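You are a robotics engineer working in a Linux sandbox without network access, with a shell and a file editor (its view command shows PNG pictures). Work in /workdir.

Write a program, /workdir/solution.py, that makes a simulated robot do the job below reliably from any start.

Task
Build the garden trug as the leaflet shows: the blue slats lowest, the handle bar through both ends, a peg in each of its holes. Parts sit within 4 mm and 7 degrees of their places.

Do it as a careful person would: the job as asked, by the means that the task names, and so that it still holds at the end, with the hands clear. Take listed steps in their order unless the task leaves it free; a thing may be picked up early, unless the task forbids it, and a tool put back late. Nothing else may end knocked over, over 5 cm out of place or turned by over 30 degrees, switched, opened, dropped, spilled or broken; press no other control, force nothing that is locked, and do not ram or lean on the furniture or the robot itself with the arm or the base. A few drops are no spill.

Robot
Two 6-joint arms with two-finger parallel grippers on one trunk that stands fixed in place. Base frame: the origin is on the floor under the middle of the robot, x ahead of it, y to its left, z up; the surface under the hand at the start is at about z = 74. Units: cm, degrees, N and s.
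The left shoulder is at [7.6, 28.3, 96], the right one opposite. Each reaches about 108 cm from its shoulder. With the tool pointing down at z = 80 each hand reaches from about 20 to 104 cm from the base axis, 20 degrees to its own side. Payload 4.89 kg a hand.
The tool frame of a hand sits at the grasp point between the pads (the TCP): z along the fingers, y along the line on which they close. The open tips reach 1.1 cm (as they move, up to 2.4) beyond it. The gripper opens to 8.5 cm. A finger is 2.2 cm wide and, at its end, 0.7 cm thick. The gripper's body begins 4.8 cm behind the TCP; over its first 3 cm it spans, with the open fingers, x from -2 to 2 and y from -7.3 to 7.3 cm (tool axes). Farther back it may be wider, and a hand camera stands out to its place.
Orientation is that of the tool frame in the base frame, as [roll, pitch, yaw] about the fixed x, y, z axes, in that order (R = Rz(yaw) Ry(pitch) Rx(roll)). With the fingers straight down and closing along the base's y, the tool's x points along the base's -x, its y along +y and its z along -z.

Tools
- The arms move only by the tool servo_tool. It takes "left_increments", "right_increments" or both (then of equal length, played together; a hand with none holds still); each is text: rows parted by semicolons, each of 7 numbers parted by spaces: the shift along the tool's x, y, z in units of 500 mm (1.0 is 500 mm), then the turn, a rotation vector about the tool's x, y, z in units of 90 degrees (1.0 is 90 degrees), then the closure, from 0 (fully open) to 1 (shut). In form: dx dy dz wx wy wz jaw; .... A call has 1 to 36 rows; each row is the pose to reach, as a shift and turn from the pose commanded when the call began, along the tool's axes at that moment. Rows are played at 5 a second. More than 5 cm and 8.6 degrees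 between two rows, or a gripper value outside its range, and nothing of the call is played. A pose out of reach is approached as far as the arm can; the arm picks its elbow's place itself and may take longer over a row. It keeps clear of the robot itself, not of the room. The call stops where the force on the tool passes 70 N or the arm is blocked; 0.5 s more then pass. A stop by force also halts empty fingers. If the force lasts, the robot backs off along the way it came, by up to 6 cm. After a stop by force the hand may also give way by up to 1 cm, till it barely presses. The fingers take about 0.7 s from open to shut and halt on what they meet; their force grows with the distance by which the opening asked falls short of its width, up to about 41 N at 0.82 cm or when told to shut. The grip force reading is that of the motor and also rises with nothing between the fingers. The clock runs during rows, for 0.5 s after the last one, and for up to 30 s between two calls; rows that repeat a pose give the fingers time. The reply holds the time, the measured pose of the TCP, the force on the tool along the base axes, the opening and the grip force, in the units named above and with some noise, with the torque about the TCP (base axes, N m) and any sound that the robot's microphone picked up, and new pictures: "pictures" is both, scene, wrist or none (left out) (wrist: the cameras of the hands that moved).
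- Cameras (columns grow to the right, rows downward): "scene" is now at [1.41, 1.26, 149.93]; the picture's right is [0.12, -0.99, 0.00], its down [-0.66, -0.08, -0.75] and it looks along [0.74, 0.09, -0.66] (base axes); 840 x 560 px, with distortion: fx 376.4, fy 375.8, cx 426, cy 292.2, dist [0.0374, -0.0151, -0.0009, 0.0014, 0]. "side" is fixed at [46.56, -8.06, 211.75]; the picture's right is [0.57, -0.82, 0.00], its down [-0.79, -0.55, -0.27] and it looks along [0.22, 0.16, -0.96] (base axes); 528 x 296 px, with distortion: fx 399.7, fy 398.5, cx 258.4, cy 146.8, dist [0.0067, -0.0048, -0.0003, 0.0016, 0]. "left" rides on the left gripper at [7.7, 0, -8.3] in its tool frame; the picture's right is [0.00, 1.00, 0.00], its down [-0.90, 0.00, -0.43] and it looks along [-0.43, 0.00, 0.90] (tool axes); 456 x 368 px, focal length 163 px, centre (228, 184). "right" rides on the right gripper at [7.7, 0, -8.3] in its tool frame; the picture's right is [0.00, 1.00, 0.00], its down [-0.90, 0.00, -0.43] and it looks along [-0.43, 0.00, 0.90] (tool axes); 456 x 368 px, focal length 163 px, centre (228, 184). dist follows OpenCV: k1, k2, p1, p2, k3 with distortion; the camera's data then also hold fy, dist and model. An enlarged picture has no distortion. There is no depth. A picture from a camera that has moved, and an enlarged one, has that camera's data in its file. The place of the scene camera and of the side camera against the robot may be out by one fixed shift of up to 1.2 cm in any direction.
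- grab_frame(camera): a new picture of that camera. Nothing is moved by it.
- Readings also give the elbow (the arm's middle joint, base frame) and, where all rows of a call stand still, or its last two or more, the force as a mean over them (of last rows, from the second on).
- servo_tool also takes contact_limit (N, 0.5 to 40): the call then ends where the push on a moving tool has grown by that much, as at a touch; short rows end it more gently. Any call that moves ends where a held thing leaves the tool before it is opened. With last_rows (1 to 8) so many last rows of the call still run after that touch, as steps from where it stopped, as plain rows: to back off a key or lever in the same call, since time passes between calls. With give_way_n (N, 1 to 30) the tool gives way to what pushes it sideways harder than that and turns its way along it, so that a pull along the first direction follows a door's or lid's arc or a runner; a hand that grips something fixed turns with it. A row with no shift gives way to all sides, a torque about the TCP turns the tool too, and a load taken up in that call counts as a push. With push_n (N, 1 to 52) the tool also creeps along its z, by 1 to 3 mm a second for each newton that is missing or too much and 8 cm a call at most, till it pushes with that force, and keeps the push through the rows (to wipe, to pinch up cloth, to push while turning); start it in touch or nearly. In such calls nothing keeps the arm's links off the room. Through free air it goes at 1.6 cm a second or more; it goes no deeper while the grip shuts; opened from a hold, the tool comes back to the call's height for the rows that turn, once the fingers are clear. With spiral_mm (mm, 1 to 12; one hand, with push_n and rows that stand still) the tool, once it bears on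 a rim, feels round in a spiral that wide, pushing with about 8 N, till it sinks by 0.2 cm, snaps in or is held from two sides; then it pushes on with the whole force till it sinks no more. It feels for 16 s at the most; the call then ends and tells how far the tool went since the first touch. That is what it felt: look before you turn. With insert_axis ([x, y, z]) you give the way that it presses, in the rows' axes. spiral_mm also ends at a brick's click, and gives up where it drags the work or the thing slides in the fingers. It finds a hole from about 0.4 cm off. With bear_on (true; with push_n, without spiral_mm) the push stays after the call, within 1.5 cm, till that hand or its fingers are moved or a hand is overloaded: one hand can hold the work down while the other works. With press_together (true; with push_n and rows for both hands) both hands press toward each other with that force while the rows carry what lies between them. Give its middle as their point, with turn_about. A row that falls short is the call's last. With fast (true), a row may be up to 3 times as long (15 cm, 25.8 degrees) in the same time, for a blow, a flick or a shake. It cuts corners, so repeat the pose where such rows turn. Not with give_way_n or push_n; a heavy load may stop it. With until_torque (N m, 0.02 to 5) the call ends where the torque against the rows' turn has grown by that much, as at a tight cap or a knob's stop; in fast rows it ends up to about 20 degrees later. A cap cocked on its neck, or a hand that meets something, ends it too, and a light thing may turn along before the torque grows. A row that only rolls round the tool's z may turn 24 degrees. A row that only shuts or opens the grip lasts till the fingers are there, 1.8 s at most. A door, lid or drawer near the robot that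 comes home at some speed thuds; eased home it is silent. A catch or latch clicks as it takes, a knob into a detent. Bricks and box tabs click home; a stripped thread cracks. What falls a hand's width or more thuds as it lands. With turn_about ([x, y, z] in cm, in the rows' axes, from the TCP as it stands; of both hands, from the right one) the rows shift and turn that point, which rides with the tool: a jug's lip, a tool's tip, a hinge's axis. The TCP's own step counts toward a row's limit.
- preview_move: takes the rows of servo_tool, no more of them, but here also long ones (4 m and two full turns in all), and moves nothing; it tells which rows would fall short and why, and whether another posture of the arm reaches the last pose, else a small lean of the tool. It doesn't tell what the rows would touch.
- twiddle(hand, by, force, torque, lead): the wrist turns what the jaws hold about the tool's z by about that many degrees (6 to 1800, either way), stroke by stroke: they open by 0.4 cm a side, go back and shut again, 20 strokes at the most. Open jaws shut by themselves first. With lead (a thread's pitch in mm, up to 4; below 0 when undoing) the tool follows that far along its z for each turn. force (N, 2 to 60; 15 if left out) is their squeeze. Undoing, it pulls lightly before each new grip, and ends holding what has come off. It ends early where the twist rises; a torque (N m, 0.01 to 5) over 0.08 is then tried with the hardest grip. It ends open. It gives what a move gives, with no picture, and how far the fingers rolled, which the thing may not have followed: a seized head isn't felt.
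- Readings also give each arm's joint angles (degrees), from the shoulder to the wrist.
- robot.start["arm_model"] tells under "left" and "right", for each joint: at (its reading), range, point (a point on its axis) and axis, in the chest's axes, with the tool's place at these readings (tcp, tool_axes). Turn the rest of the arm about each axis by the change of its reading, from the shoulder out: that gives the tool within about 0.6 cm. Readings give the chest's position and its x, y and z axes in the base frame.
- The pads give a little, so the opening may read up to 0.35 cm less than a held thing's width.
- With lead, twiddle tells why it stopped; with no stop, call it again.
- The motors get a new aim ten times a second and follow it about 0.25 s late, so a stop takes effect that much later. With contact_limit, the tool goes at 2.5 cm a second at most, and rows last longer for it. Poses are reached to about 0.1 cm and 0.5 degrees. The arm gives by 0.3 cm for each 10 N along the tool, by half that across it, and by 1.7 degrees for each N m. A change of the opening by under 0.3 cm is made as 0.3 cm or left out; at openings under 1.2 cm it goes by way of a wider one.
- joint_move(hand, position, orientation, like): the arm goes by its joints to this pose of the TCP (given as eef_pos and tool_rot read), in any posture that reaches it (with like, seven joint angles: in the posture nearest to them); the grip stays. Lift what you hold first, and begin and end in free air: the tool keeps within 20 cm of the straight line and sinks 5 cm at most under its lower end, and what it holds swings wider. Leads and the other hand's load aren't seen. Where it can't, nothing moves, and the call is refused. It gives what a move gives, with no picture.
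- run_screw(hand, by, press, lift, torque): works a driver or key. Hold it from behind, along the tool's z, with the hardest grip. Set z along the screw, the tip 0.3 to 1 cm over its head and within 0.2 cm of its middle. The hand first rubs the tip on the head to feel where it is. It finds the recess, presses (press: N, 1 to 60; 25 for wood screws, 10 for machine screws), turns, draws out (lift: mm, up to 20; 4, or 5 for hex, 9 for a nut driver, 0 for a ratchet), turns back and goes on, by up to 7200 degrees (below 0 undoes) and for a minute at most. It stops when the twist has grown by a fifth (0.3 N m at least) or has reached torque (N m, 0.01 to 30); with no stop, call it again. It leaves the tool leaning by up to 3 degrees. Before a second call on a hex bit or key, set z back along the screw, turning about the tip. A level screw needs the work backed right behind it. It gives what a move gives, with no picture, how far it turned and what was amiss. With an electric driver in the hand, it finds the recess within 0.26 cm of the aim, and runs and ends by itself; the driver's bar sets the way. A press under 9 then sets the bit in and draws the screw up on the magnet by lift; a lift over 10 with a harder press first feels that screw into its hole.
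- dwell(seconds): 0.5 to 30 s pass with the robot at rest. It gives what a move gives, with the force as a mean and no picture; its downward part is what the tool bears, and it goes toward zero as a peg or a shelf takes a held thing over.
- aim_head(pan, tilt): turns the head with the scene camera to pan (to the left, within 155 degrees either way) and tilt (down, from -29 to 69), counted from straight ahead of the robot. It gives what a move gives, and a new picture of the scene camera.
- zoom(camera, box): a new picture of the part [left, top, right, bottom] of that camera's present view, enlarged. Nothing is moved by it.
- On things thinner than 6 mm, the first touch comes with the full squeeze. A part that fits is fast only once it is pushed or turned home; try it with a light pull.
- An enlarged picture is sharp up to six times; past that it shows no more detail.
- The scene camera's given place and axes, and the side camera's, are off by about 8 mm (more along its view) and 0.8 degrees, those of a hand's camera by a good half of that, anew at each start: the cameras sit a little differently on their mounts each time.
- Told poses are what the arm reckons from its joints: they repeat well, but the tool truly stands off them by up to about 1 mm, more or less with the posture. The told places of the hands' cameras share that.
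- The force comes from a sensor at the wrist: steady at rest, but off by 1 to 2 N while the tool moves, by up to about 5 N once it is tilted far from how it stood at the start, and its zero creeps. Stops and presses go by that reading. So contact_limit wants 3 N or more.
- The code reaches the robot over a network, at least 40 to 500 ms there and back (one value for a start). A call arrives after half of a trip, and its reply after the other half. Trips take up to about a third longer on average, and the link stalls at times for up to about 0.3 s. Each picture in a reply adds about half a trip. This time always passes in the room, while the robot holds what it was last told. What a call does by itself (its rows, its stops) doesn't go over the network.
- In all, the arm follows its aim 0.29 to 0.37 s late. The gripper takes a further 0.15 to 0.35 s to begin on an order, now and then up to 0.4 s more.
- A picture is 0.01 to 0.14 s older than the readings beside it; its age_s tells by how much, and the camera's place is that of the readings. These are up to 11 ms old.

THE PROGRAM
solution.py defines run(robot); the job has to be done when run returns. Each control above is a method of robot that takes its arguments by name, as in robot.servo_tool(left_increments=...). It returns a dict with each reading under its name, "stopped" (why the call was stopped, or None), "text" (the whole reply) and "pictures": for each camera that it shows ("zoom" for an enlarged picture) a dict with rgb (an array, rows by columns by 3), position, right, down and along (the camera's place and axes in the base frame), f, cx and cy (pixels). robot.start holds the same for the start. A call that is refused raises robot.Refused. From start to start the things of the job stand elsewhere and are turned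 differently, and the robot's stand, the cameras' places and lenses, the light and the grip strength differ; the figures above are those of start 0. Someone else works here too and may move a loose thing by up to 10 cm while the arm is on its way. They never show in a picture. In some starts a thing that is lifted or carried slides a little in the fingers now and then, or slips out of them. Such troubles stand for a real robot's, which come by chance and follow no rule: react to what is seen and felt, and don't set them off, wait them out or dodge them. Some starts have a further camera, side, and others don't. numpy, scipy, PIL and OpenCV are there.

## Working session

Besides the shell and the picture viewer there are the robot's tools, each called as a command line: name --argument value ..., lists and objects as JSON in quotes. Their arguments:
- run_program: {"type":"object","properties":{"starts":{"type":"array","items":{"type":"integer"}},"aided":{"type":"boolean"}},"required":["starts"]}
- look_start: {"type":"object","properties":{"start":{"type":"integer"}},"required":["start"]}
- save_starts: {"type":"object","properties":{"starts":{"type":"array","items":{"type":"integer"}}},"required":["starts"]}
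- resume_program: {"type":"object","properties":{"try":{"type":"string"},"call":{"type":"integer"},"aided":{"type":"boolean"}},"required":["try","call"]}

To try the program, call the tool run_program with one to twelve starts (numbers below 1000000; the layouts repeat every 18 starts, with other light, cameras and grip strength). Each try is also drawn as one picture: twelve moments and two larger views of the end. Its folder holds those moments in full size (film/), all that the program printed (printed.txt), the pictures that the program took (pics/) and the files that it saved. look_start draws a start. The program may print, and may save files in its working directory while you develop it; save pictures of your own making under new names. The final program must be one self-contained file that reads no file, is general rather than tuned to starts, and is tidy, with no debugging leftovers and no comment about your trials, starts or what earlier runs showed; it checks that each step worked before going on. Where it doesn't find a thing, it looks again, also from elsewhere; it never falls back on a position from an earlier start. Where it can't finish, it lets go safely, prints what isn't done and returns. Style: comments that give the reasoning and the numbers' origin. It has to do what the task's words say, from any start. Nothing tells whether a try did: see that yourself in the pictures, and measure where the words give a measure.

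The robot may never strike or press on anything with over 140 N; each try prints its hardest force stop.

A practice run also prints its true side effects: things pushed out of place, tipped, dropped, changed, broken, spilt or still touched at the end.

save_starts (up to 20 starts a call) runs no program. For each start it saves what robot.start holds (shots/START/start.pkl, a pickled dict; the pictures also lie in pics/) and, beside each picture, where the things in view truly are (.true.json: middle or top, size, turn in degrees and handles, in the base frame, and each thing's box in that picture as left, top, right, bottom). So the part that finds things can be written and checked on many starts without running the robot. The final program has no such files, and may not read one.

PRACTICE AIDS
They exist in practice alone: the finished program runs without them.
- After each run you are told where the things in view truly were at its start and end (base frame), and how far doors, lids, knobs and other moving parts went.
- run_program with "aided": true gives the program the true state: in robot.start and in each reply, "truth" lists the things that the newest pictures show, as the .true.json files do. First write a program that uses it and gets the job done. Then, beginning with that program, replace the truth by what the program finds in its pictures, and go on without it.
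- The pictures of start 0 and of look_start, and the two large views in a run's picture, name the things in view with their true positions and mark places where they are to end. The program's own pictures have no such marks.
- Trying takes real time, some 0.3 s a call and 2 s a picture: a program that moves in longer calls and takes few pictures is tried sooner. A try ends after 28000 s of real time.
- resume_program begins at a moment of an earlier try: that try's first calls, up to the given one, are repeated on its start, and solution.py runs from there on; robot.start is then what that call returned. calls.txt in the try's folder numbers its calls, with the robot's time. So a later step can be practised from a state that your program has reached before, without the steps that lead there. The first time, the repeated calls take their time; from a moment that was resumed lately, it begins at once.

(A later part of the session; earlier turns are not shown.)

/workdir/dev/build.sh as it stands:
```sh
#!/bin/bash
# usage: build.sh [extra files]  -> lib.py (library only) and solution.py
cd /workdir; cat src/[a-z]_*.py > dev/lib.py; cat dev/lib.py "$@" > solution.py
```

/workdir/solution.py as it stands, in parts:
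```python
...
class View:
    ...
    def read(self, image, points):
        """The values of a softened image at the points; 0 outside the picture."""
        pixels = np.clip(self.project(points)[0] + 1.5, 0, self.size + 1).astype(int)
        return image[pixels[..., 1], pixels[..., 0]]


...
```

```bash
cd /workdir && cat src/g_plan.py
```

```text
# --------------------------------------------------------------------------------------------
# Grips, and the ways of the parts into their places
# --------------------------------------------------------------------------------------------

# The open fingers clear a part by this much on each side when they take it, when they take it
# in a tight spot, and when they let it go.
TAKING, TIGHT, LEAVING = 0.9, 0.35, 0.55
# The hand looks at a part from this far above its hold.
HOVER = 5.0


class Hold:
    """A way to hold a part: the tool's pose in the part's frame, and the width between the pads.

    use tells how far it gets the part: "fit" into its place, "pass" only to the other hand,
    "shift" only to another spot on the table.
    """

    def __init__(self, tool, width, cost=0.0, use="fit", play=TAKING):
        self.tool, self.width, self.cost, self.use = tool, width, cost, use
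        self.opening = width + 2 * play

    def tight(self):
        return Hold(self.tool, self.width, self.cost + 4, self.use, TIGHT)


def pinch(corner, lean, width, spin=0):
    """The tool's pose with the fingertips' lower corner level with that frame's origin. It leans
    about the line on which the pads close, so that these stay flat on the part."""
    tips = corner @ shift(z=FINGER_HALF * abs(np.sin(np.radians(lean))))
    return tips @ turn("y", lean) @ turn("z", spin) @ DOWN @ shift(z=-fingertip(width))


def slat_holds():
    # By its faces, the tips reach 2.3 cm down a slat: 3 mm short of the rack's rails.
    _, thick, wide = SLAT_HALF
    for along, lean in itertools.product(range(-8, 9, 2), range(-30, 31, 10)):
        yield Hold(pinch(shift(along, 0, wide - 2.3), lean, 2 * thick), 2 * thick,
                   abs(along) / 4 + abs(lean) / 12)
    # One that lies flat is taken by its edges, with the tips 2 mm above the table.
    for along, lean in itertools.product((0, -3.5, 3.5, -7, 7, -9.3, 9.3), (0, -12, 12, -24, 24)):
        yield Hold(pinch(turn("x", 90) @ shift(along, 0, 0.2 - thick), lean, 2 * wide), 2 * wide,
                   abs(along) / 8 + abs(lean) / 8, "pass")


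def bar_holds():
    # The bar's last 3.2 cm stay outside the frame, so it is held 1.3 from its end. The tips
    # stay 3 mm above the table.
    width, depth = 2 * BAR_SIDE, 0.3 - BAR_SIDE
    for lean, spin in itertools.product((8, 15, 25), (0, 180)):
        yield Hold(pinch(shift(1.3 - BAR_HALF, 0, depth), -lean, width, spin), width,
                   abs(lean - 15) / 15)
    # With its holes turned sideways, or its end out of reach, it has to change hands.
    for roll, along, lean in itertools.product((0, 90), (0, -6, 6, -12, 12), (0, -20, 20)):
        yield Hold(pinch(turn("x", roll) @ shift(along, 0, depth), lean, width), width,
                   abs(along) / 8 + abs(lean) / 12, "pass")


def peg_holds():
    # A peg's head ends 1.5 mm from the wall, so the fingers may take it off their middle. With
    # the steep leans the tips end 2 mm above the table when the peg lies on its side.
    head = 2 * HEAD_RADIUS
    sides = [(lean, side) for lean in (0, -15, 15, -30, 30) for side in (0, -0.5, 0.5)]
    sides += [(sign * lean, sign * (FINGER_HALF * np.cos(np.radians(lean)) - 0.6))
              for lean in (45, 55) for sign in (-1, 1)]
    for lean, side in sides:
        yield Hold(pinch(shift(side, 0, PEG_NECK + 0.45), lean, head), head,
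                   abs(lean) / 20 + abs(side))
    # One that lies in a tight spot is taken by its head, its neck, its shank or its two ends.
    lying = turn("y", 90) @ shift(z=0.2 - HEAD_RADIUS)
    grips = ((1.6, 0, head), (0.4, 0, head), (-1.2, 0, 2 * SHANK_RADIUS), (0, 90, 2 * PEG_HALF))
    for rank, (along, yaw, width) in enumerate(grips):
        for lean, spin in itertools.product((0, -20, 20, -35, 35), (0, 180)):
            yield Hold(pinch(shift(z=along) @ lying @ turn("z", yaw), lean, width, spin), width,
                       3 + rank + abs(lean) / 20, "shift")


@functools.cache
def holds(shape):
    """The holds to choose from, the best first: near the part's middle and upright."""
    found = list({BAR: bar_holds, PEG: peg_holds}.get(shape, slat_holds)())
    return sorted(found + [hold.tight() for hold in found], key=lambda hold: hold.cost)


def rough_holds(part, level):
    """Holds from straight above for a slat or bar that leans on something, by whatever edges
    stick out. They are good enough to lay it down square elsewhere."""
    length = part.pose[:3, 0]
    if part.shape is PEG or abs(length[2]) > 0.7:
        return []
    above = shift(*part.middle) @ spanned(length, np.cross(UP, length))
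    section = put(inv(above), part.corners)
    width, found = np.ptp(section[:, 1]), []
    for along in np.linspace(1.4 - part.shape.half[0], part.shape.half[0] - 1.4, 7):
        depth = min(-section[:, 2].min(), 2.0, put(above, (along, 0, 0))[2] - level - 0.25)
        found += [Hold(inv(part.pose) @ pinch(above @ shift(along, 0, -depth), 0, width, spin),
                       width, 1 + abs(along) / 8, "shift") for spin in (0, 180)]
    return found + [hold.tight() for hold in found]


def twins(shape, T):
    """The poses that look the same as T. A peg may be turned any way about its axis."""
    if shape is PEG:
        T = nearest_twin(PEG, T, turn("y", -90) if abs(T[2, 2]) < 0.9 else np.eye(4))
        return [T @ turn("z", spin) for spin in range(0, 360, 15)]
    return [T @ twin for twin in shape.turns]


def backed(T, distance):
    """The tool drawn back from a hold: upward, as far as the plane of its pads allows."""
    closing = T[:3, 1]
    return shift(*distance * unit(UP - closing * closing[2] - abs(closing[2]) * T[:3, 2])) @ T


def descent(T):
    """Poses on the hand's way down to a hold."""
    return [T, backed(T, HOVER / 2), backed(T, HOVER)]


class Way:
    """How a part goes in: its poses against the host, from free air to where it is let go.

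    With each pose comes the point of the part that has to be right there, since the hand's
    attitude can only be set to a quarter of a degree. The mouth is where it gets narrow.
    """

    def __init__(self, poses, keys, mouth, cost=0.0, begun=None):
        self.poses, self.keys, self.mouth, self.cost = poses, keys, mouth, cost
        # The whole way, if this is only the rest of it.
        self.begun = begun

    def rest_from(self, T):
        """What is left of the way for a part at T, from 1 cm back; None if it is not on it."""
        first = self.poses[0]
        direction = unit(self.poses[-1][:3, 3] - first[:3, 3])
        marks = [(P[:3, 3] - first[:3, 3]) @ direction for P in self.poses]
        gone = (T[:3, 3] - first[:3, 3]) @ direction
        distance, angle = apart(shift(*gone * direction) @ first, T)
        if not 1.5 < gone < marks[-1] + 1.5 or distance > 3 or angle > 25:
            return None
        here, ahead = shift(*(gone - 1) * direction) @ first, np.searchsorted(marks[:-1], gone - 1)
        return Way([here, *self.poses[ahead:]], [put(inv(here), self.mouth), *self.keys[ahead:]],
                   self.mouth, self.cost, self)


class Place:
    """A place in the trug: the shape that belongs there, its pose against the host, its ways in."""

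    def __init__(self, name, shape, host, seat, ways):
        self.name, self.shape, self.host, self.seat, self.ways = name, shape, host, seat, ways
        self.part = None

    @property
    def pose(self):
        return self.host.pose @ self.seat

    def open_ways(self, T):
        """The ways for a part at T: if it is part way in, only the rest of that one."""
        local = inv(self.host.pose) @ T
        begun = [rest for way in self.ways if (rest := way.rest_from(local))]
        return sorted(begun, key=lambda way: apart(way.poses[0], local)[1])[:1] or self.ways

    def begun_by(self, part):
        """Those of the part's look-alike poses in which it is on a way in already."""
        return [T for T in twins(part.shape, part.pose) if self.open_ways(T)[0].begun]


def slat_place(name, shape, frame, side, row):
    groove, half = shift(y=side * GROOVE_Y), SLAT_HALF[2]
    bottom = FLOOR + 2 * row * half
    # Above the grooves the sloping walls end at z = 13.9; the rails end at RAIL_TOP.
    halts = (14.6, RAIL_TOP + 0.7, bottom + 0.08)
    return Place(name, shape, frame, raised(groove, bottom + half), [
        Way([raised(groove, z + half) @ turn("z", spin) for z in halts],
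            [(0, 0, -half)] * 3, (0, side * GROOVE_Y, RAIL_TOP)) for spin in (0, 180)])


def bar_place(frame):
    # The tip halts 1 cm before each wall. Once the bar is in the first window, the point at the
    # frame's middle is kept right, which shares an error of its direction between the two.
    tips = (-WALL_OUT - 1, WALL_IN - 1, BAR_HALF)
    return Place("the bar through both ends", BAR, frame, shift(z=WINDOW_Z), [
        Way([side @ shift(tip - BAR_HALF, 0, WINDOW_Z) for tip in tips],
            [(BAR_HALF, 0, 0), (BAR_HALF - tips[1], 0, 0), (0, 0, 0)],
            put(side, (-WALL_OUT, 0, WINDOW_Z))) for side in (np.eye(4), turn("z", 180))])


def peg_place(bar, end):
    # The tip halts 2.7 and 0.6 cm above the bar, and 5 mm down the bore, just before the head
    # passes the wall's top. Where the fingers have no room beside the wall, they let the peg go
    # with its shank half in, and it sinks home.
    seat, shank = shift(end * BORE_X, 0, BAR_SIDE - PEG_NECK), PEG_HALF + PEG_NECK
    halts = (shank + 2.7, shank + 0.6, shank - 0.5)
    return Place("a peg in the bar", PEG, bar, seat, [
        Way([raised(seat, z) @ turn("z", spin) for z in (*halts, last)],
            [(0, 0, -PEG_HALF)] * 4, (end * BORE_X, 0, BAR_SIDE), cost)
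        for last, cost in ((0.15, 0.0), (1.3, 2.0)) for spin in range(0, 360, 15)])


# --------------------------------------------------------------------------------------------
# Planning
# --------------------------------------------------------------------------------------------

# What it costs, in the terms of holds and strains, to pass a part on or to set it down first.
PASSING, SHIFTING = 9.0, 18.0


def cheapest(options):
    return min(options, key=lambda option: option[0], default=(np.inf, None))


class Planner:
    """Chooses how a part gets to one place, with the room as it is now."""

    def __init__(self, room, place):
        self.room, self.rig, self.place, self.ways_in = room, room.rig, place, {}

    def way_in(self, arm, hold, ways=None, slack=0.0):
        """The easiest (strain, way) into the place with that hold."""
        if ways is None:
            if (arm, hold) not in self.ways_in:
                self.ways_in[arm, hold] = self.way_in(arm, hold, self.place.ways)
            return self.ways_in[arm, hold]
        best = (np.inf, None)
        for way in ways if hold.use == "fit" else ():
            if way.cost < best[0]:
                poses = [self.place.host.pose @ station @ hold.tool for station in way.poses]
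                poses += [backed(poses[-1], 2), backed(poses[-1], 4)]
                strain = self.room.strain(arm, poses[::-1], hold.width + 2 * LEAVING, slack=slack)
                if strain < np.inf:
                    strain += way.cost + arm.linkage.twisting(poses[0])
                    best = cheapest([best, (strain, way)])
        return best

    def pick_up(self, part):
        """The easiest (cost, arm, hold, pose of the part as the hold counts it, way in).

        Without a way in, the part has to be passed to the other hand or set down first.
        """
        best, poses = (np.inf,), self.place.begun_by(part) or twins(part.shape, part.pose)
        choices = [(hold, poses) for hold in holds(part.shape)]
        choices += [(hold, [part.pose]) for hold in rough_holds(part, self.room.level)]
        for (hold, poses), arm in itertools.product(choices, self.rig.arms):
            cost = hold.cost + norm(part.middle - arm.linkage.base) / 60
            for twin in poses:
                T = twin @ hold.tool
                least = cost + {"fit": 0.0, "pass": PASSING, "shift": SHIFTING}[hold.use]
                # A lying peg has to be between pads that close level.
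                if least >= best[0] or T[2, 2] > -0.4 or part.shape is PEG and abs(T[2, 1]) > 0.2:
                    continue
                strain = self.room.strain(arm, descent(T), hold.opening)
                if least + strain >= best[0]:
                    continue
                ways = self.place.open_ways(twin)
                more, way = self.way_in(arm, hold, ways if ways[0].begun else None)
                if way is None:
                    more = PASSING if any(self.partners(arm, hold)) else SHIFTING
                total = cost + strain + arm.linkage.twisting(T) + more
                best = cheapest([best, (total, arm, hold, twin, way)])
        return best

    def frees(self, part, step):
        """Whether the part can slide by that step, and then lies where a hand can get at it."""
        start, others = part.pose, self.room.besides(part)
        stages = [Thing(part.name, part.shape, shift(*share * step) @ start)
                  for share in np.linspace(0, 1, 7)]
        gaps = np.array([[stage.gap(thing, 0.3) for thing in others] for stage in stages])
        if ((gaps[1:] < np.maximum(gaps[0] - 0.1, -0.25)).any()
                or not self.room.above_table(stages[-1].corners).all()):
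            return False
        part.pose = stages[-1].pose
        cost, part.pose = self.pick_up(part)[0], start
        return cost < np.inf

    def push(self, part):
        """For a part that lies too close to something for the fingers to get round it: (arm,
        poses of the shut fingers before and after they push it into the open), or None."""
        room, centre = self.room, put(part.pose, part.shape.pieces[0].mean(0))
        axis = unit(part.pose[:3, part.shape.lengthwise] * (1, 1, 0) + 1e-6)
        for length, angle in itertools.product((4, 8, 12), range(0, 360, 15)):
            ahead = put(turn("z", angle), axis)
            if not self.frees(part, length * ahead):
                continue
            # The tips are 2 mm above the table, in line with the part's weight. They come down
            # 1.9 cm behind it and touch it after about 1 cm.
            line = centre - np.outer(np.arange(0, 20, 0.1), ahead)
            corner = shift(*line[part.distance(line) > 1.9][0, :2], room.level + 0.2)
            for lean, arm, yaw in itertools.product((0, -20, 20, -40, 40), self.rig.arms,
                                                    range(0, 360, 15)):
                T = pinch(corner @ turn("z", yaw), lean, 0)
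                path = [shift(*gone * ahead) @ T for gone in np.linspace(0, length + 1, 7)]
                if (room.strain(arm, descent(T), 0) < 3
                        and room.strain(arm, [*path, backed(path[-1], HOVER)], 0, (), part) < 3):
                    return arm, T, path[-1]
        return None

    def partners(self, giver, own):
        """With the part in the giver's own hold: (turn by which a hold counts the part, hold) for
        each way in which the other hand can take it over, 3 cm clear, and bring it in."""
        if own.use == "shift" or self.place.shape is PEG:
            return
        taker, hand = self.rig.other(giver), Gripper.at(own.width).solids(own.tool)
        fitting = (hold for hold in holds(self.place.shape) if self.way_in(taker, hold)[1])
        for hold in itertools.islice(fitting, 25):
            for twin in self.place.shape.turns:
                tool = twin @ hold.tool
                pairs = itertools.product(hand, Gripper.at(hold.opening).solids(tool))
                if tool[:3, 2] @ own.tool[:3, 2] > -0.3 and all(a.gap(b, 4) >= 3 for a, b in pairs):
                    yield twin, hold

    def spots(self, part, heights):
        """Points over the table before the robot, the nearest to the part first. They keep the
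        part's length from the table's edge, and lie where both arms reach well."""
        points = box(range(54, 80, 5), range(-20, 36, 7), np.add(heights, self.room.level))
        points = points[[self.room.above_table(point + box((-5, 5), (-19, 19), (0,))).all()
                         for point in points]]
        return points[np.argsort(norm(points - part.middle) / 3 + norm(points - (62, 5, 70)))]

    def meeting(self, giver, held):
        """How to pass the load on: (giver's pose, turn by which the hold counts the part, hold
        of the other hand), or None. The hands meet in a V, low over the table."""
        room, part, taker, own = self.room, giver.load, self.rig.other(giver), held.tool
        for twin, hold in self.partners(giver, held):
            tool, opening = twin @ hold.tool, hold.opening
            level = swing(unit(tool[:3, 2] + own[:3, 2]), -UP)
            for spot, yaw in itertools.product(self.spots(part, (9, 15, 23)), range(0, 360, 30)):
                P = shift(*spot) @ turn("z", yaw) @ level
                poses = [P @ tool, backed(P @ tool, HOVER)]
                # The arms must not cross.
                wrists = unit(put(P @ tool, (0, 0, -20)) - put(P @ own, (0, 0, -20)))
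                if (wrists @ unit(taker.linkage.base - giver.linkage.base) < 0.4
                        or min(giver.linkage.spare(P @ own), *map(taker.linkage.spare, poses)) < 3):
                    continue
                stance, leaving = giver.stance(P @ own), backed(P @ own, HOVER)
                if (room.gap(giver, stance, ()) >= 1.5
                        and room.strain(taker, poses, opening, [giver.bare(P @ own)], part) < 2
                        and room.strain(giver, [leaving], giver.opening,
                                        [Stance(taker.linkage, poses[0], opening)], part) < 2):
                    return P @ own, twin, hold
        return None

    def resting_pose(self, arm):
        """Where to set the load down: square on the table, with room all round. A slat or bar
        runs across before the robot; a lying peg points its tip away from it."""
        part, room = arm.load, self.room
        axis = arm.grip[:3, part.shape.lengthwise]
        # The tool leans so that the part's axis is level, unless it holds a peg upright.
        upright = part.shape is PEG and abs(axis[2]) > 0.8
        lean = np.degrees(np.arctan2(axis[2], axis[0])) * (abs(axis[1]) < 0.7) + 90 * upright
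        level = DOWN @ turn("y", (lean + 90) % 180 - 90)
        direction = level[:3, 0] if upright else level[:3, :3] @ axis
        wanted = (180,) if part.shape is PEG else (90, -90)
        yaws = [yaw + off - np.degrees(np.arctan2(direction[1], direction[0]))
                for off in (0, -25, 25, -50, 50, 90, -90) for yaw in wanted]
        lowest = min(put(level @ arm.grip, part.shape.corners)[:, 2].min(),
                     put(level, Gripper.at(arm.opening).shape.corners)[:, 2].min() - 0.1)
        for margin, yaw in itertools.product((4.0, 2.0, 1.0), yaws):
            for spot in self.spots(part, (0.1,)):
                T = turn("z", yaw) @ level
                T[:3, 3] = (*(spot - put(T, arm.grip[:3, 3]))[:2], spot[2] - lowest)
                there = Thing(part.name, part.shape, T @ arm.grip)
                if (all(there.gap(thing, margin) >= margin for thing in room.besides(part))
                        and room.strain(arm, [T, raised(T, HOVER)], arm.opening + 2 * LEAVING) < 3):
                    return T
        return None
```

```bash
cd /workdir && cat src/h_job.py; cat dev/debug.py dev/hooks.py
```

```text
# --------------------------------------------------------------------------------------------
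# The job
# --------------------------------------------------------------------------------------------

# About so many mishaps are put right before the job is given up; grave ones weigh more.
PATIENCE = 18
# A real grip is never quite the planned one, so it may fall short of the plan's margins.
GRIP_SLACK = 0.35


class Job:
    def __init__(self, robot):
        self.rig = Rig(robot)
        self.room = Room(self.rig)
        self.sight = Sight(self.rig, self.room)
        self.frame = frame = self.sight.frame
        self.bar = next(part for part in self.sight.parts if part.shape is BAR)
        rows = ("a blue slat in its groove", BLUE_SLAT), ("a plain slat on a blue one", PLAIN_SLAT)
        self.stages = [[slat_place(name, shape, frame, side, row) for side in (-1, 1)]
                       for row, (name, shape) in enumerate(rows)]
        self.stages += [[bar_place(frame)], [peg_place(self.bar, end) for end in (-1, 1)]]
        self.ready = self.inspected = False
        # The place being filled, what the present hold is good for, and how often it was tried.
        self.target, self.use, self.tries = None, None, 0

    # ---- taking and giving

    def approach(self, arm, T, hold):
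        self.rig.set_opening(arm, hold.opening)
        self.room.go(arm, backed(T, HOVER))

    def close_on(self, arm, part, hold):
        """From above the part, go down and grip it; if that fails, come back up empty."""
        rig, T = self.rig, part.pose @ hold.tool
        rig.move(arm, [backed(T, HOVER - 1)], 1.0)
        if rig.move(arm, [T], 0.6, contact_limit=4.0) and apart(arm.pose, T)[0] > 0.3:
            fault = f"the fingers met something on the way down to the {part.name}"
        else:
            rig.set_opening(arm, 0)
            # The pads give by up to 0.35 cm. In a rough hold the part may turn as they close.
            least = 0.3 if hold.use == "shift" else hold.width - 0.45
            if least < arm.opening < hold.width + 0.3:
                arm.hold(part)
                self.use, self.tries = hold.use, 0
                return
            fault = f"the fingers shut to {arm.opening} cm on the {part.name}"
        self.let_go(arm, hold.opening)
        raise Trouble(fault)

    def let_go(self, arm, opening=None):
        arm.load = None
        self.rig.set_opening(arm, opening or arm.opening + 2 * LEAVING + 0.05)
        self.rig.move(arm, [backed(arm.aim, 4)], 1.0)

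    def reach_for(self, arm, part, hold, twin):
        """Bring the hand over the part, and make sure that all is still as it was."""
        rig, sight = self.rig, self.sight
        part.pose = twin
        self.approach(arm, twin @ hold.tool, hold)
        if not sight.check_frame([rig.look(None, self.frame.corners, 4.0)]):
            raise Trouble("the frame has been moved")
        views = [rig.look(arm, part.corners), rig.look(None, part.corners, 4.0)]
        if not sight.confirm(part, views, part.doubt) or differ(part.shape, part.pose, twin) > 1:
            sight.lose(part)
            raise Trouble(f"the {part.name} is not where it was")
        # Heights show least well from above, but the part does not reach into the table.
        sunk = max(0.0, self.room.level - part.corners[:, 2].min())
        part.pose = raised(nearest_twin(part.shape, part.pose, twin), sunk)

    def take(self, arm, part, hold, twin, lift):
        self.reach_for(arm, part, hold, twin)
        try:
            self.close_on(arm, part, hold)
        except Trouble:
            self.sight.lose(part)
            raise
        if lift:
            self.rig.move(arm, [raised(arm.aim, HOVER)], 1.0)

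    def push_out(self, part, arm, start, end):
        """Push a part over the table. It may turn or roll on the way, so it is then looked for."""
        rig, T = self.rig, part.pose
        self.reach_for(arm, part, Hold(inv(T) @ start, 0, play=0), T)
        part.pose = end @ inv(start) @ T
        self.sight.lose(part)
        if not rig.move(arm, [start], 0.6, contact_limit=4.0):
            rig.move(arm, [end], 0.5, contact_limit=4.0)
        rig.move(arm, [backed(arm.aim, HOVER)], 1.0)

    def pass_on(self, giver, T, twin, hold):
        """Take the load to the meeting and give it into the other hand."""
        rig, part, taker = self.rig, giver.load, self.rig.other(giver)
        part.pose = part.pose @ twin
        giver.hold(part)
        self.room.go(giver, T)
        self.approach(taker, part.pose @ hold.tool, hold)
        views = [rig.look(camera, part.corners) for camera in (taker, giver, None)]
        self.sight.find_in_hand(giver, views)
        self.close_on(taker, part, hold)
        self.let_go(giver)

    def set_down(self, arm, T):
        """Put the load down with the tool at T or, without a T, on whatever is right below it."""
        part = arm.load
        if T is None:
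            T = raised(arm.aim, self.room.level - part.corners[:, 2].min())
        else:
            self.room.go(arm, raised(T, 3))
        self.rig.move(arm, [T], 0.4, contact_limit=3.0)
        self.let_go(arm)
        self.sight.lose(part)

    # ---- putting in

    def watch(self, arm, place, hold, way, before=()):
        """Post the other hand where its camera sees the part go in, across the head's gaze and
        clear of the arm, also at the poses that it takes before."""
        host, part = place.host.pose, Thing("part", place.shape, None)
        poses = [host @ station @ hold.tool for station in (*way.poses[1::-1], *way.poses[2:])]
        stances = [Stance(arm.linkage, T, hold.width + 2 * LEAVING, part, inv(hold.tool))
                   for T in (*poses, backed(poses[-1], 4), *before)]
        points = put(host @ way.poses[1], place.shape.probes[::7])
        gaze = unit(points.mean(0) - self.rig.head_picture["position"])

        def merit(direction, distance, T):
            return norm(np.cross(direction, gaze)) - distance / 40

        self.room.outlook(self.rig.other(arm), points, self.room.besides(arm.load), merit, stances)

    def views_of(self, arm, place, part):
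        """The part and its place, from all three cameras."""
        in_bar = place.host is self.bar
        points = np.vstack([part.corners, put(place.pose, part.shape.corners) if in_bar
                            else self.frame.corners])
        return [self.rig.look(camera, points, 3.5 if in_bar else 1.0)
                for camera in (arm, None, self.rig.other(arm))]

    def measure(self, arm, place):
        """See the load against its host, and with that its grip."""
        sight, part, host = self.sight, arm.load, place.host
        views = self.views_of(arm, place, part)
        sight.find_in_hand(arm, views)
        things = list(dict.fromkeys((part, self.frame, host)))
        before = [thing.pose for thing in things]
        unknowns = [loose(part, HELD, arm.pads), loose(self.frame), *sight.slack(views)]
        if host is self.bar:
            # The bar can slide in the windows, but has little other play.
            unknowns.append(loose(host, (0.3, 0.05, 0.04, 0.5, 0.15, 0.15), host.pose))
        if min(fit(views, things, unknowns, self.room.things).values()) < FAIR_FIT:
            for thing, T in zip(things, before):
                thing.pose = T
            raise Trouble(f"the {part.name} and its place do not show as they should")
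        if host is self.bar:
            host.seat = inv(self.frame.pose) @ host.pose
        sight.follow_frame()
        arm.hold(part)

    def guide(self, arm, goal, key, pace=0.6):
        """Bring the load to the goal pose, with its key point exact. A chamfer that shifts the
        frame into line may stop the first push; the second is a little firmer."""
        load = arm.load
        error = Rotation.from_matrix(goal[:3, :3] @ load.pose[:3, :3].T).as_rotvec(degrees=True)
        if abs(error).max() > 0.3:
            pivot = shift(*put(load.pose, key))
            self.rig.move(arm, [pivot @ twist(np.r_[0, 0, 0, error]) @ inv(pivot) @ arm.aim], 0.5)
        # Whole steps of the arm's 1 mm lattice are carried out as they are asked.
        for limit in (4.0, 7.0):
            step = np.round(put(goal, key) - put(load.pose, key), 1)
            path = [shift(*step) @ arm.aim]
            stopped = step.any() and self.rig.move(arm, path, pace, contact_limit=limit)
            if not stopped or norm(put(goal, key) - put(load.pose, key)) < 0.25:
                return
        raise Trouble(f"the {load.name} met something on its way in")

    def align(self, arm, place, station, key):
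        """Measure and correct until the load stands at the station."""
        for _ in range(4):
            self.measure(arm, place)
            goal = place.host.pose @ station
            settled = differ(place.shape, arm.load.pose, goal) < 0.25
            self.guide(arm, goal, key)
            if settled:
                return
        raise Trouble(f"the {arm.load.name} does not come in line with its place")

    def insert(self, arm, place, way):
        part, host = arm.load, place.host
        if not way.begun:
            self.room.go(arm, host.pose @ way.poses[0] @ inv(arm.grip))
        for step, (station, key) in enumerate(zip(way.poses, way.keys)):
            if step:
                self.guide(arm, host.pose @ station, key, 0.5)
            # The bar is checked in its seat, too: the pegs need both its holes outside.
            if station is not way.poses[-1] or part is self.bar:
                self.align(arm, place, station, key)
            # If the part has swung between the pads, the hand now leans and needs other room.
            # Its model is about 5 mm too large where that tells.
            deepest = arm.bare(host.pose @ way.poses[-1] @ inv(arm.grip))
            if not step and self.room.gap(arm, deepest, ()) < -0.5:
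                raise Trouble(f"the {part.name} has shifted so that the hand has no room")
            if host is self.bar and put(station, (0, 0, -PEG_HALF))[2] < BAR_SIDE - 0.3:
                # With its tip in the bore, the peg draws the bar to the middle, where its head
                # clears the wall.
                host.seat = shift(-host.seat[0, 3]) @ host.seat
                self.sight.follow_frame()
                self.guide(arm, host.pose @ station, key, 0.3)
        self.let_go(arm)
        part.pose = nearest_twin(part.shape, place.pose, part.pose)
        if not (self.sight.confirm(part, self.views_of(arm, place, part), STEADY)
                and self.note_seat(part, place)):
            self.sight.lose(part)
            raise Trouble(f"the {part.name} does not sit in its place")

    def note_seat(self, part, place):
        """Count the place as done if the part sits there, well within the task's 4 mm and 7°."""
        T = nearest_twin(part.shape, part.pose, place.pose)
        distance, angle = apart(T, place.pose)
        if distance < 0.3 and angle < 5:
            part.pose, part.seat, place.part = T, inv(self.frame.pose) @ T, part
        return place.part is part

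    def deliver(self, arm, place):
        """Get the load on from where it is: in, to the other hand, or else back on the table.
        A hold that has failed three times is given up for a fresh one."""
        planner, part = Planner(self.room, place), arm.load
        self.tries += 1
        hold = Hold(inv(arm.grip), arm.opening, use="shift" if self.tries > 3 else self.use)
        if hold.use != "shift":
            self.sight.check_frame([self.rig.look(None, self.frame.corners, 4.0)])
        ways = place.open_ways(part.pose)
        way = planner.way_in(arm, hold, ways, GRIP_SLACK)[1]
        if ways[0].begun and not way:
            self.guide(arm, place.host.pose @ ways[0].begun.poses[0], ways[0].keys[0])
        if way:
            self.watch(arm, place, hold, way)
            self.insert(arm, place, way)
        elif meeting := planner.meeting(arm, hold):
            self.pass_on(arm, *meeting)
        else:
            self.set_down(arm, planner.resting_pose(arm) if self.tries <= 5 else None)

    # ---- the order of the work

    def open_places(self):
        """The places still open in the first stage that is not done, the farthest first."""
        for stage in self.stages:
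            if places := [place for place in stage if place.part is None]:
                return sorted(places, key=lambda place: -place.pose[0, 3])
        return []

    def fit_next(self, places):
        """Find the parts for these places, and bring one of them as far as one hand can."""
        sight = self.sight
        self.room.park()
        sight.review()
        parts = [part for part in sight.parts
                 if part.shape is places[0].shape and part.seat is None]
        for part in sight.parts:
            # A part that lies unseen might be knocked over, so none stays lost for long.
            if part.pose is None and (part in parts or part.clue is not None or not self.target):
                sight.hunt(part, [place.pose for place in places if part in parts])
        parts = [part for part in parts if part.pose is not None]
        if not parts:
            raise Trouble(f"there is nothing to be seen that makes {places[0].name}", weight=6)
        if any(self.note_seat(part, place) for part in parts for place in places):
            return
        # A part that is half in comes first.
        begun = [([part], place) for part in parts for place in places if place.begun_by(part)]
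        parts, self.target = begun[0] if begun else (parts, places[0])
        planner = Planner(self.room, self.target)
        plan = cheapest([(*planner.pick_up(part), part) for part in parts])
        if plan[0] == np.inf:
            if push := planner.push(parts[0]):
                self.push_out(parts[0], *push)
                return
            sight.lose(parts[0])
            raise Trouble(f"no hand can get at the {parts[0].name}", weight=4)
        _, arm, hold, twin, way, part = plan
        if way:
            self.watch(arm, self.target, hold, way, descent(twin @ hold.tool))
        self.take(arm, part, hold, twin, lift=not begun)
        if way:
            self.insert(arm, self.target, way)

    def inspect(self):
        """A last look at what could have been knocked out, the bar and the pegs: a part that
        does not show is looked for again."""
        self.room.park()
        views = self.sight.overview()
        self.sight.check_frame(views)
        for place in itertools.chain(*self.stages[2:]):
            if self.sight.search(place.part, views).lack(place.part.pose) > 0.45:
                self.sight.lose(place.part)
                place.part = None
        self.inspected = True

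    def advance(self):
        """Do the next piece of work."""
        loaded = [arm for arm in self.rig.arms if arm.load]
        if not self.ready:
            self.room.park()
            self.sight.first_look()
            self.ready = True
        elif loaded:
            self.deliver(loaded[0], self.target)
        elif places := self.open_places():
            self.fit_next(places)
        else:
            self.inspect()

    def attempt(self, step, *arguments):
        """Take a step and report what goes wrong in it. Returns the patience that it has cost."""
        try:
            try:
                step(*arguments)
            except Dropped as drop:
                self.sight.lose(drop.thing)
                self.rig.move(drop.arm, [backed(drop.arm.aim, 3)], 1.0)
                raise
        except Exception as trouble:
            print(f"Trouble: {trouble}.")
            return getattr(trouble, "weight", 3)
        # Passing a part back and forth has to come to an end, too.
        return 0.2

    def build(self):
        patience, places = PATIENCE, list(itertools.chain(*self.stages))
        while patience > 0 and not (self.inspected and all(place.part for place in places)):
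            patience -= self.attempt(self.advance)
        # Whatever is still held is put down, and the hands are taken away.
        for arm, self.tries in itertools.product(self.rig.arms, (3, 5)):
            if arm.load:
                self.attempt(self.deliver, arm, self.target)
        self.attempt(self.room.park)
        for place in places:
            if place.part is None:
                print(f"Not done: {place.name}.")


def run(robot):
    Job(robot).build()


# ======================= development only =======================
import time as _time, pickle as _pickle, traceback as _tb, os as _os
np.set_printoptions(precision=2, suppress=True, linewidth=200)
_D = dict(n=0, truth={}, calls=0, t=0.0, job=None, cpu=_time.process_time())
import builtins as _b
_LOG = open('log.txt', 'w')
def _log(*a):
    _b.print(f"[{_D['calls']:3d} {_D['t']:5.0f}s]", *a, flush=True, file=_LOG)
    if a[0] == '>>>' or _os.getcwd().startswith('/workdir/tmp'): _b.print(f"[{_D['calls']:3d}]", *a)
def _overlay(v, things, others, h=420):
    k = h / v.size[1]
    im = cv2.resize(np.ascontiguousarray(v.picture['rgb'][:, :, ::-1]).astype(np.uint8), None, fx=k, fy=k, interpolation=cv2.INTER_CUBIC if k > 1 else cv2.INTER_AREA)
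    for t in things:
        i = t.shape.edges_seen(put(inv(t.pose), v.shot.pose[:3, 3])); X = put(t.pose, t.shape.points[i] + .02 * (t.shape.face_a[i] + t.shape.face_b[i]))
        if not len(X): continue
        X = X[v.shows(X, [o for o in (*things, *others) if o is not t])]
        for u in v.project(X)[0]: cv2.circle(im, tuple(np.round(((u + .5) * k - .5) * 8).astype(int)), 5, (255, 0, 255) if t.shape is FRAME else (255, 255, 0), -1, cv2.LINE_AA, 3)
    return im
def _save(tag, views, things, others):
    _D['n'] += 1
    ims = [_overlay(v, things, others) for v in views]
    rows = [np.hstack(ims[r:r + 3]) for r in range(0, len(ims), 3)]; w = max(r.shape[1] for r in rows)
    name = f"o{_D['n']:03d}_{tag}.jpg"
    cv2.imwrite(name, np.vstack([np.pad(r, ((0, 0), (0, w - r.shape[1]), (0, 0))) for r in rows]), [cv2.IMWRITE_JPEG_QUALITY, 88]); return name
def _fmt(T): return f"{T[:3,3]} rpy{Rotation.from_matrix(T[:3,:3]).as_euler('xyz',degrees=True).round(1)}"
_fit0 = fit
def fit(views, things, unknowns, others, *a, **k):
    import sys
    before = [t.pose.copy() for t in things]
    r = _fit0(views, things, unknowns, others, *a, **k)
    who = sys._getframe(1).f_code.co_name
    moved = [differ(t.shape, b, t.pose) for t, b in zip(things, before)]
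    quiet = who == 'confirm' and all(v.shot.camera.name == 'scene' for v in views) and moved[0] < 0.3 and r[things[0]] > 0.8
    if not quiet and who != 'best_fit':
        name = _save(who, views, things, others)
        _log(' fit', name, ' | '.join(f"{t.name} {r[t]:.2f} d{m:.2f} {_fmt(t.pose) if who!='measure' else ''}" for t, m in zip(things, moved)))
    return r
def _wrap(cls, name, before=None, after=None):
    f = getattr(cls, name)
    def g(self, *a, **k):
        if before: before(self, *a, **k)
        t0 = _time.process_time(); r = f(self, *a, **k)
        if after: after(self, r, _time.process_time() - t0, *a, **k)
        return r
    setattr(cls, name, g)
class _Robot:
    def __init__(self, r): self.r, self.start, self.Refused = r, r.start, r.Refused; self.see(r.start)
    def see(self, rep):
        _D['t'] = rep.get('time', _D['t']); _D['last'] = rep
        if rep.get('truth'): _D['truth'] = rep['truth']
    def __getattr__(self, n):
        f = getattr(self.r, n)
        def g(**k):
            _D['calls'] += 1; rep = f(**k); self.see(rep)
            if rep.get('stopped'): _log('  STOP', n, rep['stopped'], [(h, rep[h + '_wrist_force'], rep[h + '_width']) for h in HANDS])
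            for line in rep.get('text', '').split('\n'):
                if any(w in line.lower() for w in ('sound', 'heard', 'thud', 'click', 'short', 'microphone')): _log('  TEXT', line)
            return rep
        return g
def _cal(s, r, dt):
    _log('calibrated', [(c.name, between(np.eye(4), c.error)) for c in (s.rig.head, *[a.camera for a in s.rig.arms])], 'level', round(s.room.level, 3))
_wrap(Sight, 'calibrate', after=_cal)

class _P(_pickle.Pickler):
    def persistent_id(self, o):
        if isinstance(o, Shape):
            for n, v in globals().items():
                if v is o: return ('shape', n)
        if isinstance(o, type) and globals().get(o.__name__) is o: return ('shape', o.__name__)
        if isinstance(o, _Robot): return ('robot', {k: v for k, v in o.start.items()})
def _dump(tag, **extra):
    _D['dumps'] = _D.get('dumps', 0) + 1
    if _D['dumps'] > 14: return
    for v in extra.get('views', ()): v.masks = None; v.__dict__.pop('rgb', None)
    import sys, types
    m = sys.modules.setdefault(__name__, types.ModuleType(__name__))
    for n, v in list(globals().items()):
        if isinstance(v, type) and not hasattr(m, n): setattr(m, n, v)
    try:
        with open(f"d{_D['calls']:04d}_{tag}.pkl", 'wb') as f: _P(f).dump(dict(job=_D['job'], **extra))
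    except Exception as e: _log('dump failed', repr(e))
def _plan(s, r, dt, part):
    _log('plan', part.name, part.middle, '->', s.place.pose[:3, 3], f'{r[0]:.2f}', *((r[1].name, r[2].use, _fmt(r[2].tool), 'direct' if r[4] else 'INDIRECT') if len(r) > 2 else ()), f'cpu {dt:.1f}')
_wrap(Planner, 'pick_up', after=_plan)
_wrap(Planner, 'meeting', after=lambda s, r, dt, *g: _log('meeting', r and (_fmt(r[0]), _fmt(r[2].tool)), f'cpu {dt:.1f}'))
_wrap(Planner, 'resting_pose', after=lambda s, r, dt, g: _log('resting', r is not None and _fmt(r), f'cpu {dt:.1f}'))
_wrap(Room, 'outlook', after=lambda s, r, dt, arm, *a, **k: _log('outlook' if r else 'NO VIEW', arm.name, _fmt(arm.pose), f'cpu {dt:.1f}'))
def _meas(s, r, dt, arm, place):
    _log('  measured', (inv(place.pose) @ nearest_twin(place.shape, arm.load.pose, place.pose))[:3, 3], 'F', arm.force, 'w', arm.opening)
_wrap(Job, 'measure', after=_meas)
_wrap(Job, 'close_on', after=lambda s, r, dt, arm, *a: _log('took', arm.name, arm.opening, arm.force))
_wrap(Job, 'guide', after=lambda s, r, dt, arm, goal, *a, **k: _log('  guided', between(goal, arm.load.pose), arm.force))
_wrap(Job, 'note_seat', after=lambda s, r, dt, part, place: r and _log('SEATED', part.name, between(place.pose, part.pose)))
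_wrap(Room, 'route', after=lambda s, r, dt, arm, goal, *a, **k: (dt > 3 or r is None or arm.load) and _log('  route', arm.name, None if r is None else [T[:3, 3].round().tolist() for T in r], f'cpu {dt:.1f}'))
def _bf(s, r, dt, thing, starts, views, *a, **k):
    import sys
    who = sys._getframe(2).f_code.co_name
    if who == 'recognise': _log('   cand', round(r, 2), _fmt(thing.pose))
    elif dt > 1.0 or r < 0.8 or who == 'take_stock': _log('  best_fit', who, thing.name, round(r, 2), _fmt(thing.pose), _save(who, views, [thing], s.room.things), f'cpu {dt:.1f}')
_wrap(Sight, 'best_fit', after=_bf)
_wrap(Search, 'lack', after=lambda s, r, dt, T: r > 0.08 and _log('   lack', s.shape.colour, round(r, 3), T[:3, 3]))
def _rec(s, r, dt, part, views, spot, hints):
    _log('RECOGNISE', part.name, np.array(spot), part.pose is not None and _fmt(part.pose), _save('recognise', views, [part] if part.pose is not None else [], s.room.things), f'cpu {dt:.1f}')
_wrap(Sight, 'recognise', before=lambda s, part, views, spot, hints: _dump('rec', part=part, views=views, spot=spot, hints=hints), after=_rec)
_wrap(Job, '__init__', after=lambda s, *a: _D.update(job=s))
_wrap(Room, 'route', after=lambda s, r, dt, arm, goal, *a, **k: r is None and _dump('route', arm=arm, goal=goal))
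_wrap(Planner, 'pick_up', after=lambda s, r, dt, part: r[0] > 17 and _dump('pick', part=part, place=s.place))
_wrap(Sight, 'lose', before=lambda s, part: _log('lose', part.name, _fmt(part.pose)))
def print(*a, **k):
    import sys
    _log('>>>', *a)
    e = sys.exc_info()[1]
    if e is not None and not isinstance(e, Trouble): _log('>>>', _tb.format_exc()[-900:])
_run0 = run
def run(robot):
    try: _run0(_Robot(robot))
    except Exception: print(_tb.format_exc()[-700:])
    _log('cpu', round(_time.process_time() - _D['cpu']))
_wrap(Planner, 'push', after=lambda s, r, dt, part: _log('PUSH', part.name, _fmt(part.pose), r and (r[0].name, _fmt(r[1]), r[2][:3, 3]), f'cpu {dt:.1f}'))
```

```bash
cd /workdir && sed -i '136s/self.room.besides(frame)/room.besides(frame)/' src/f_sight.py && dev/build.sh dev/debug.py dev/hooks.py && awk 'length>100{print FILENAME": "FNR}' src/*.py; python3 -c "import ast;ast.parse(open('solution.py').read())"
```

```text
(no output)
```

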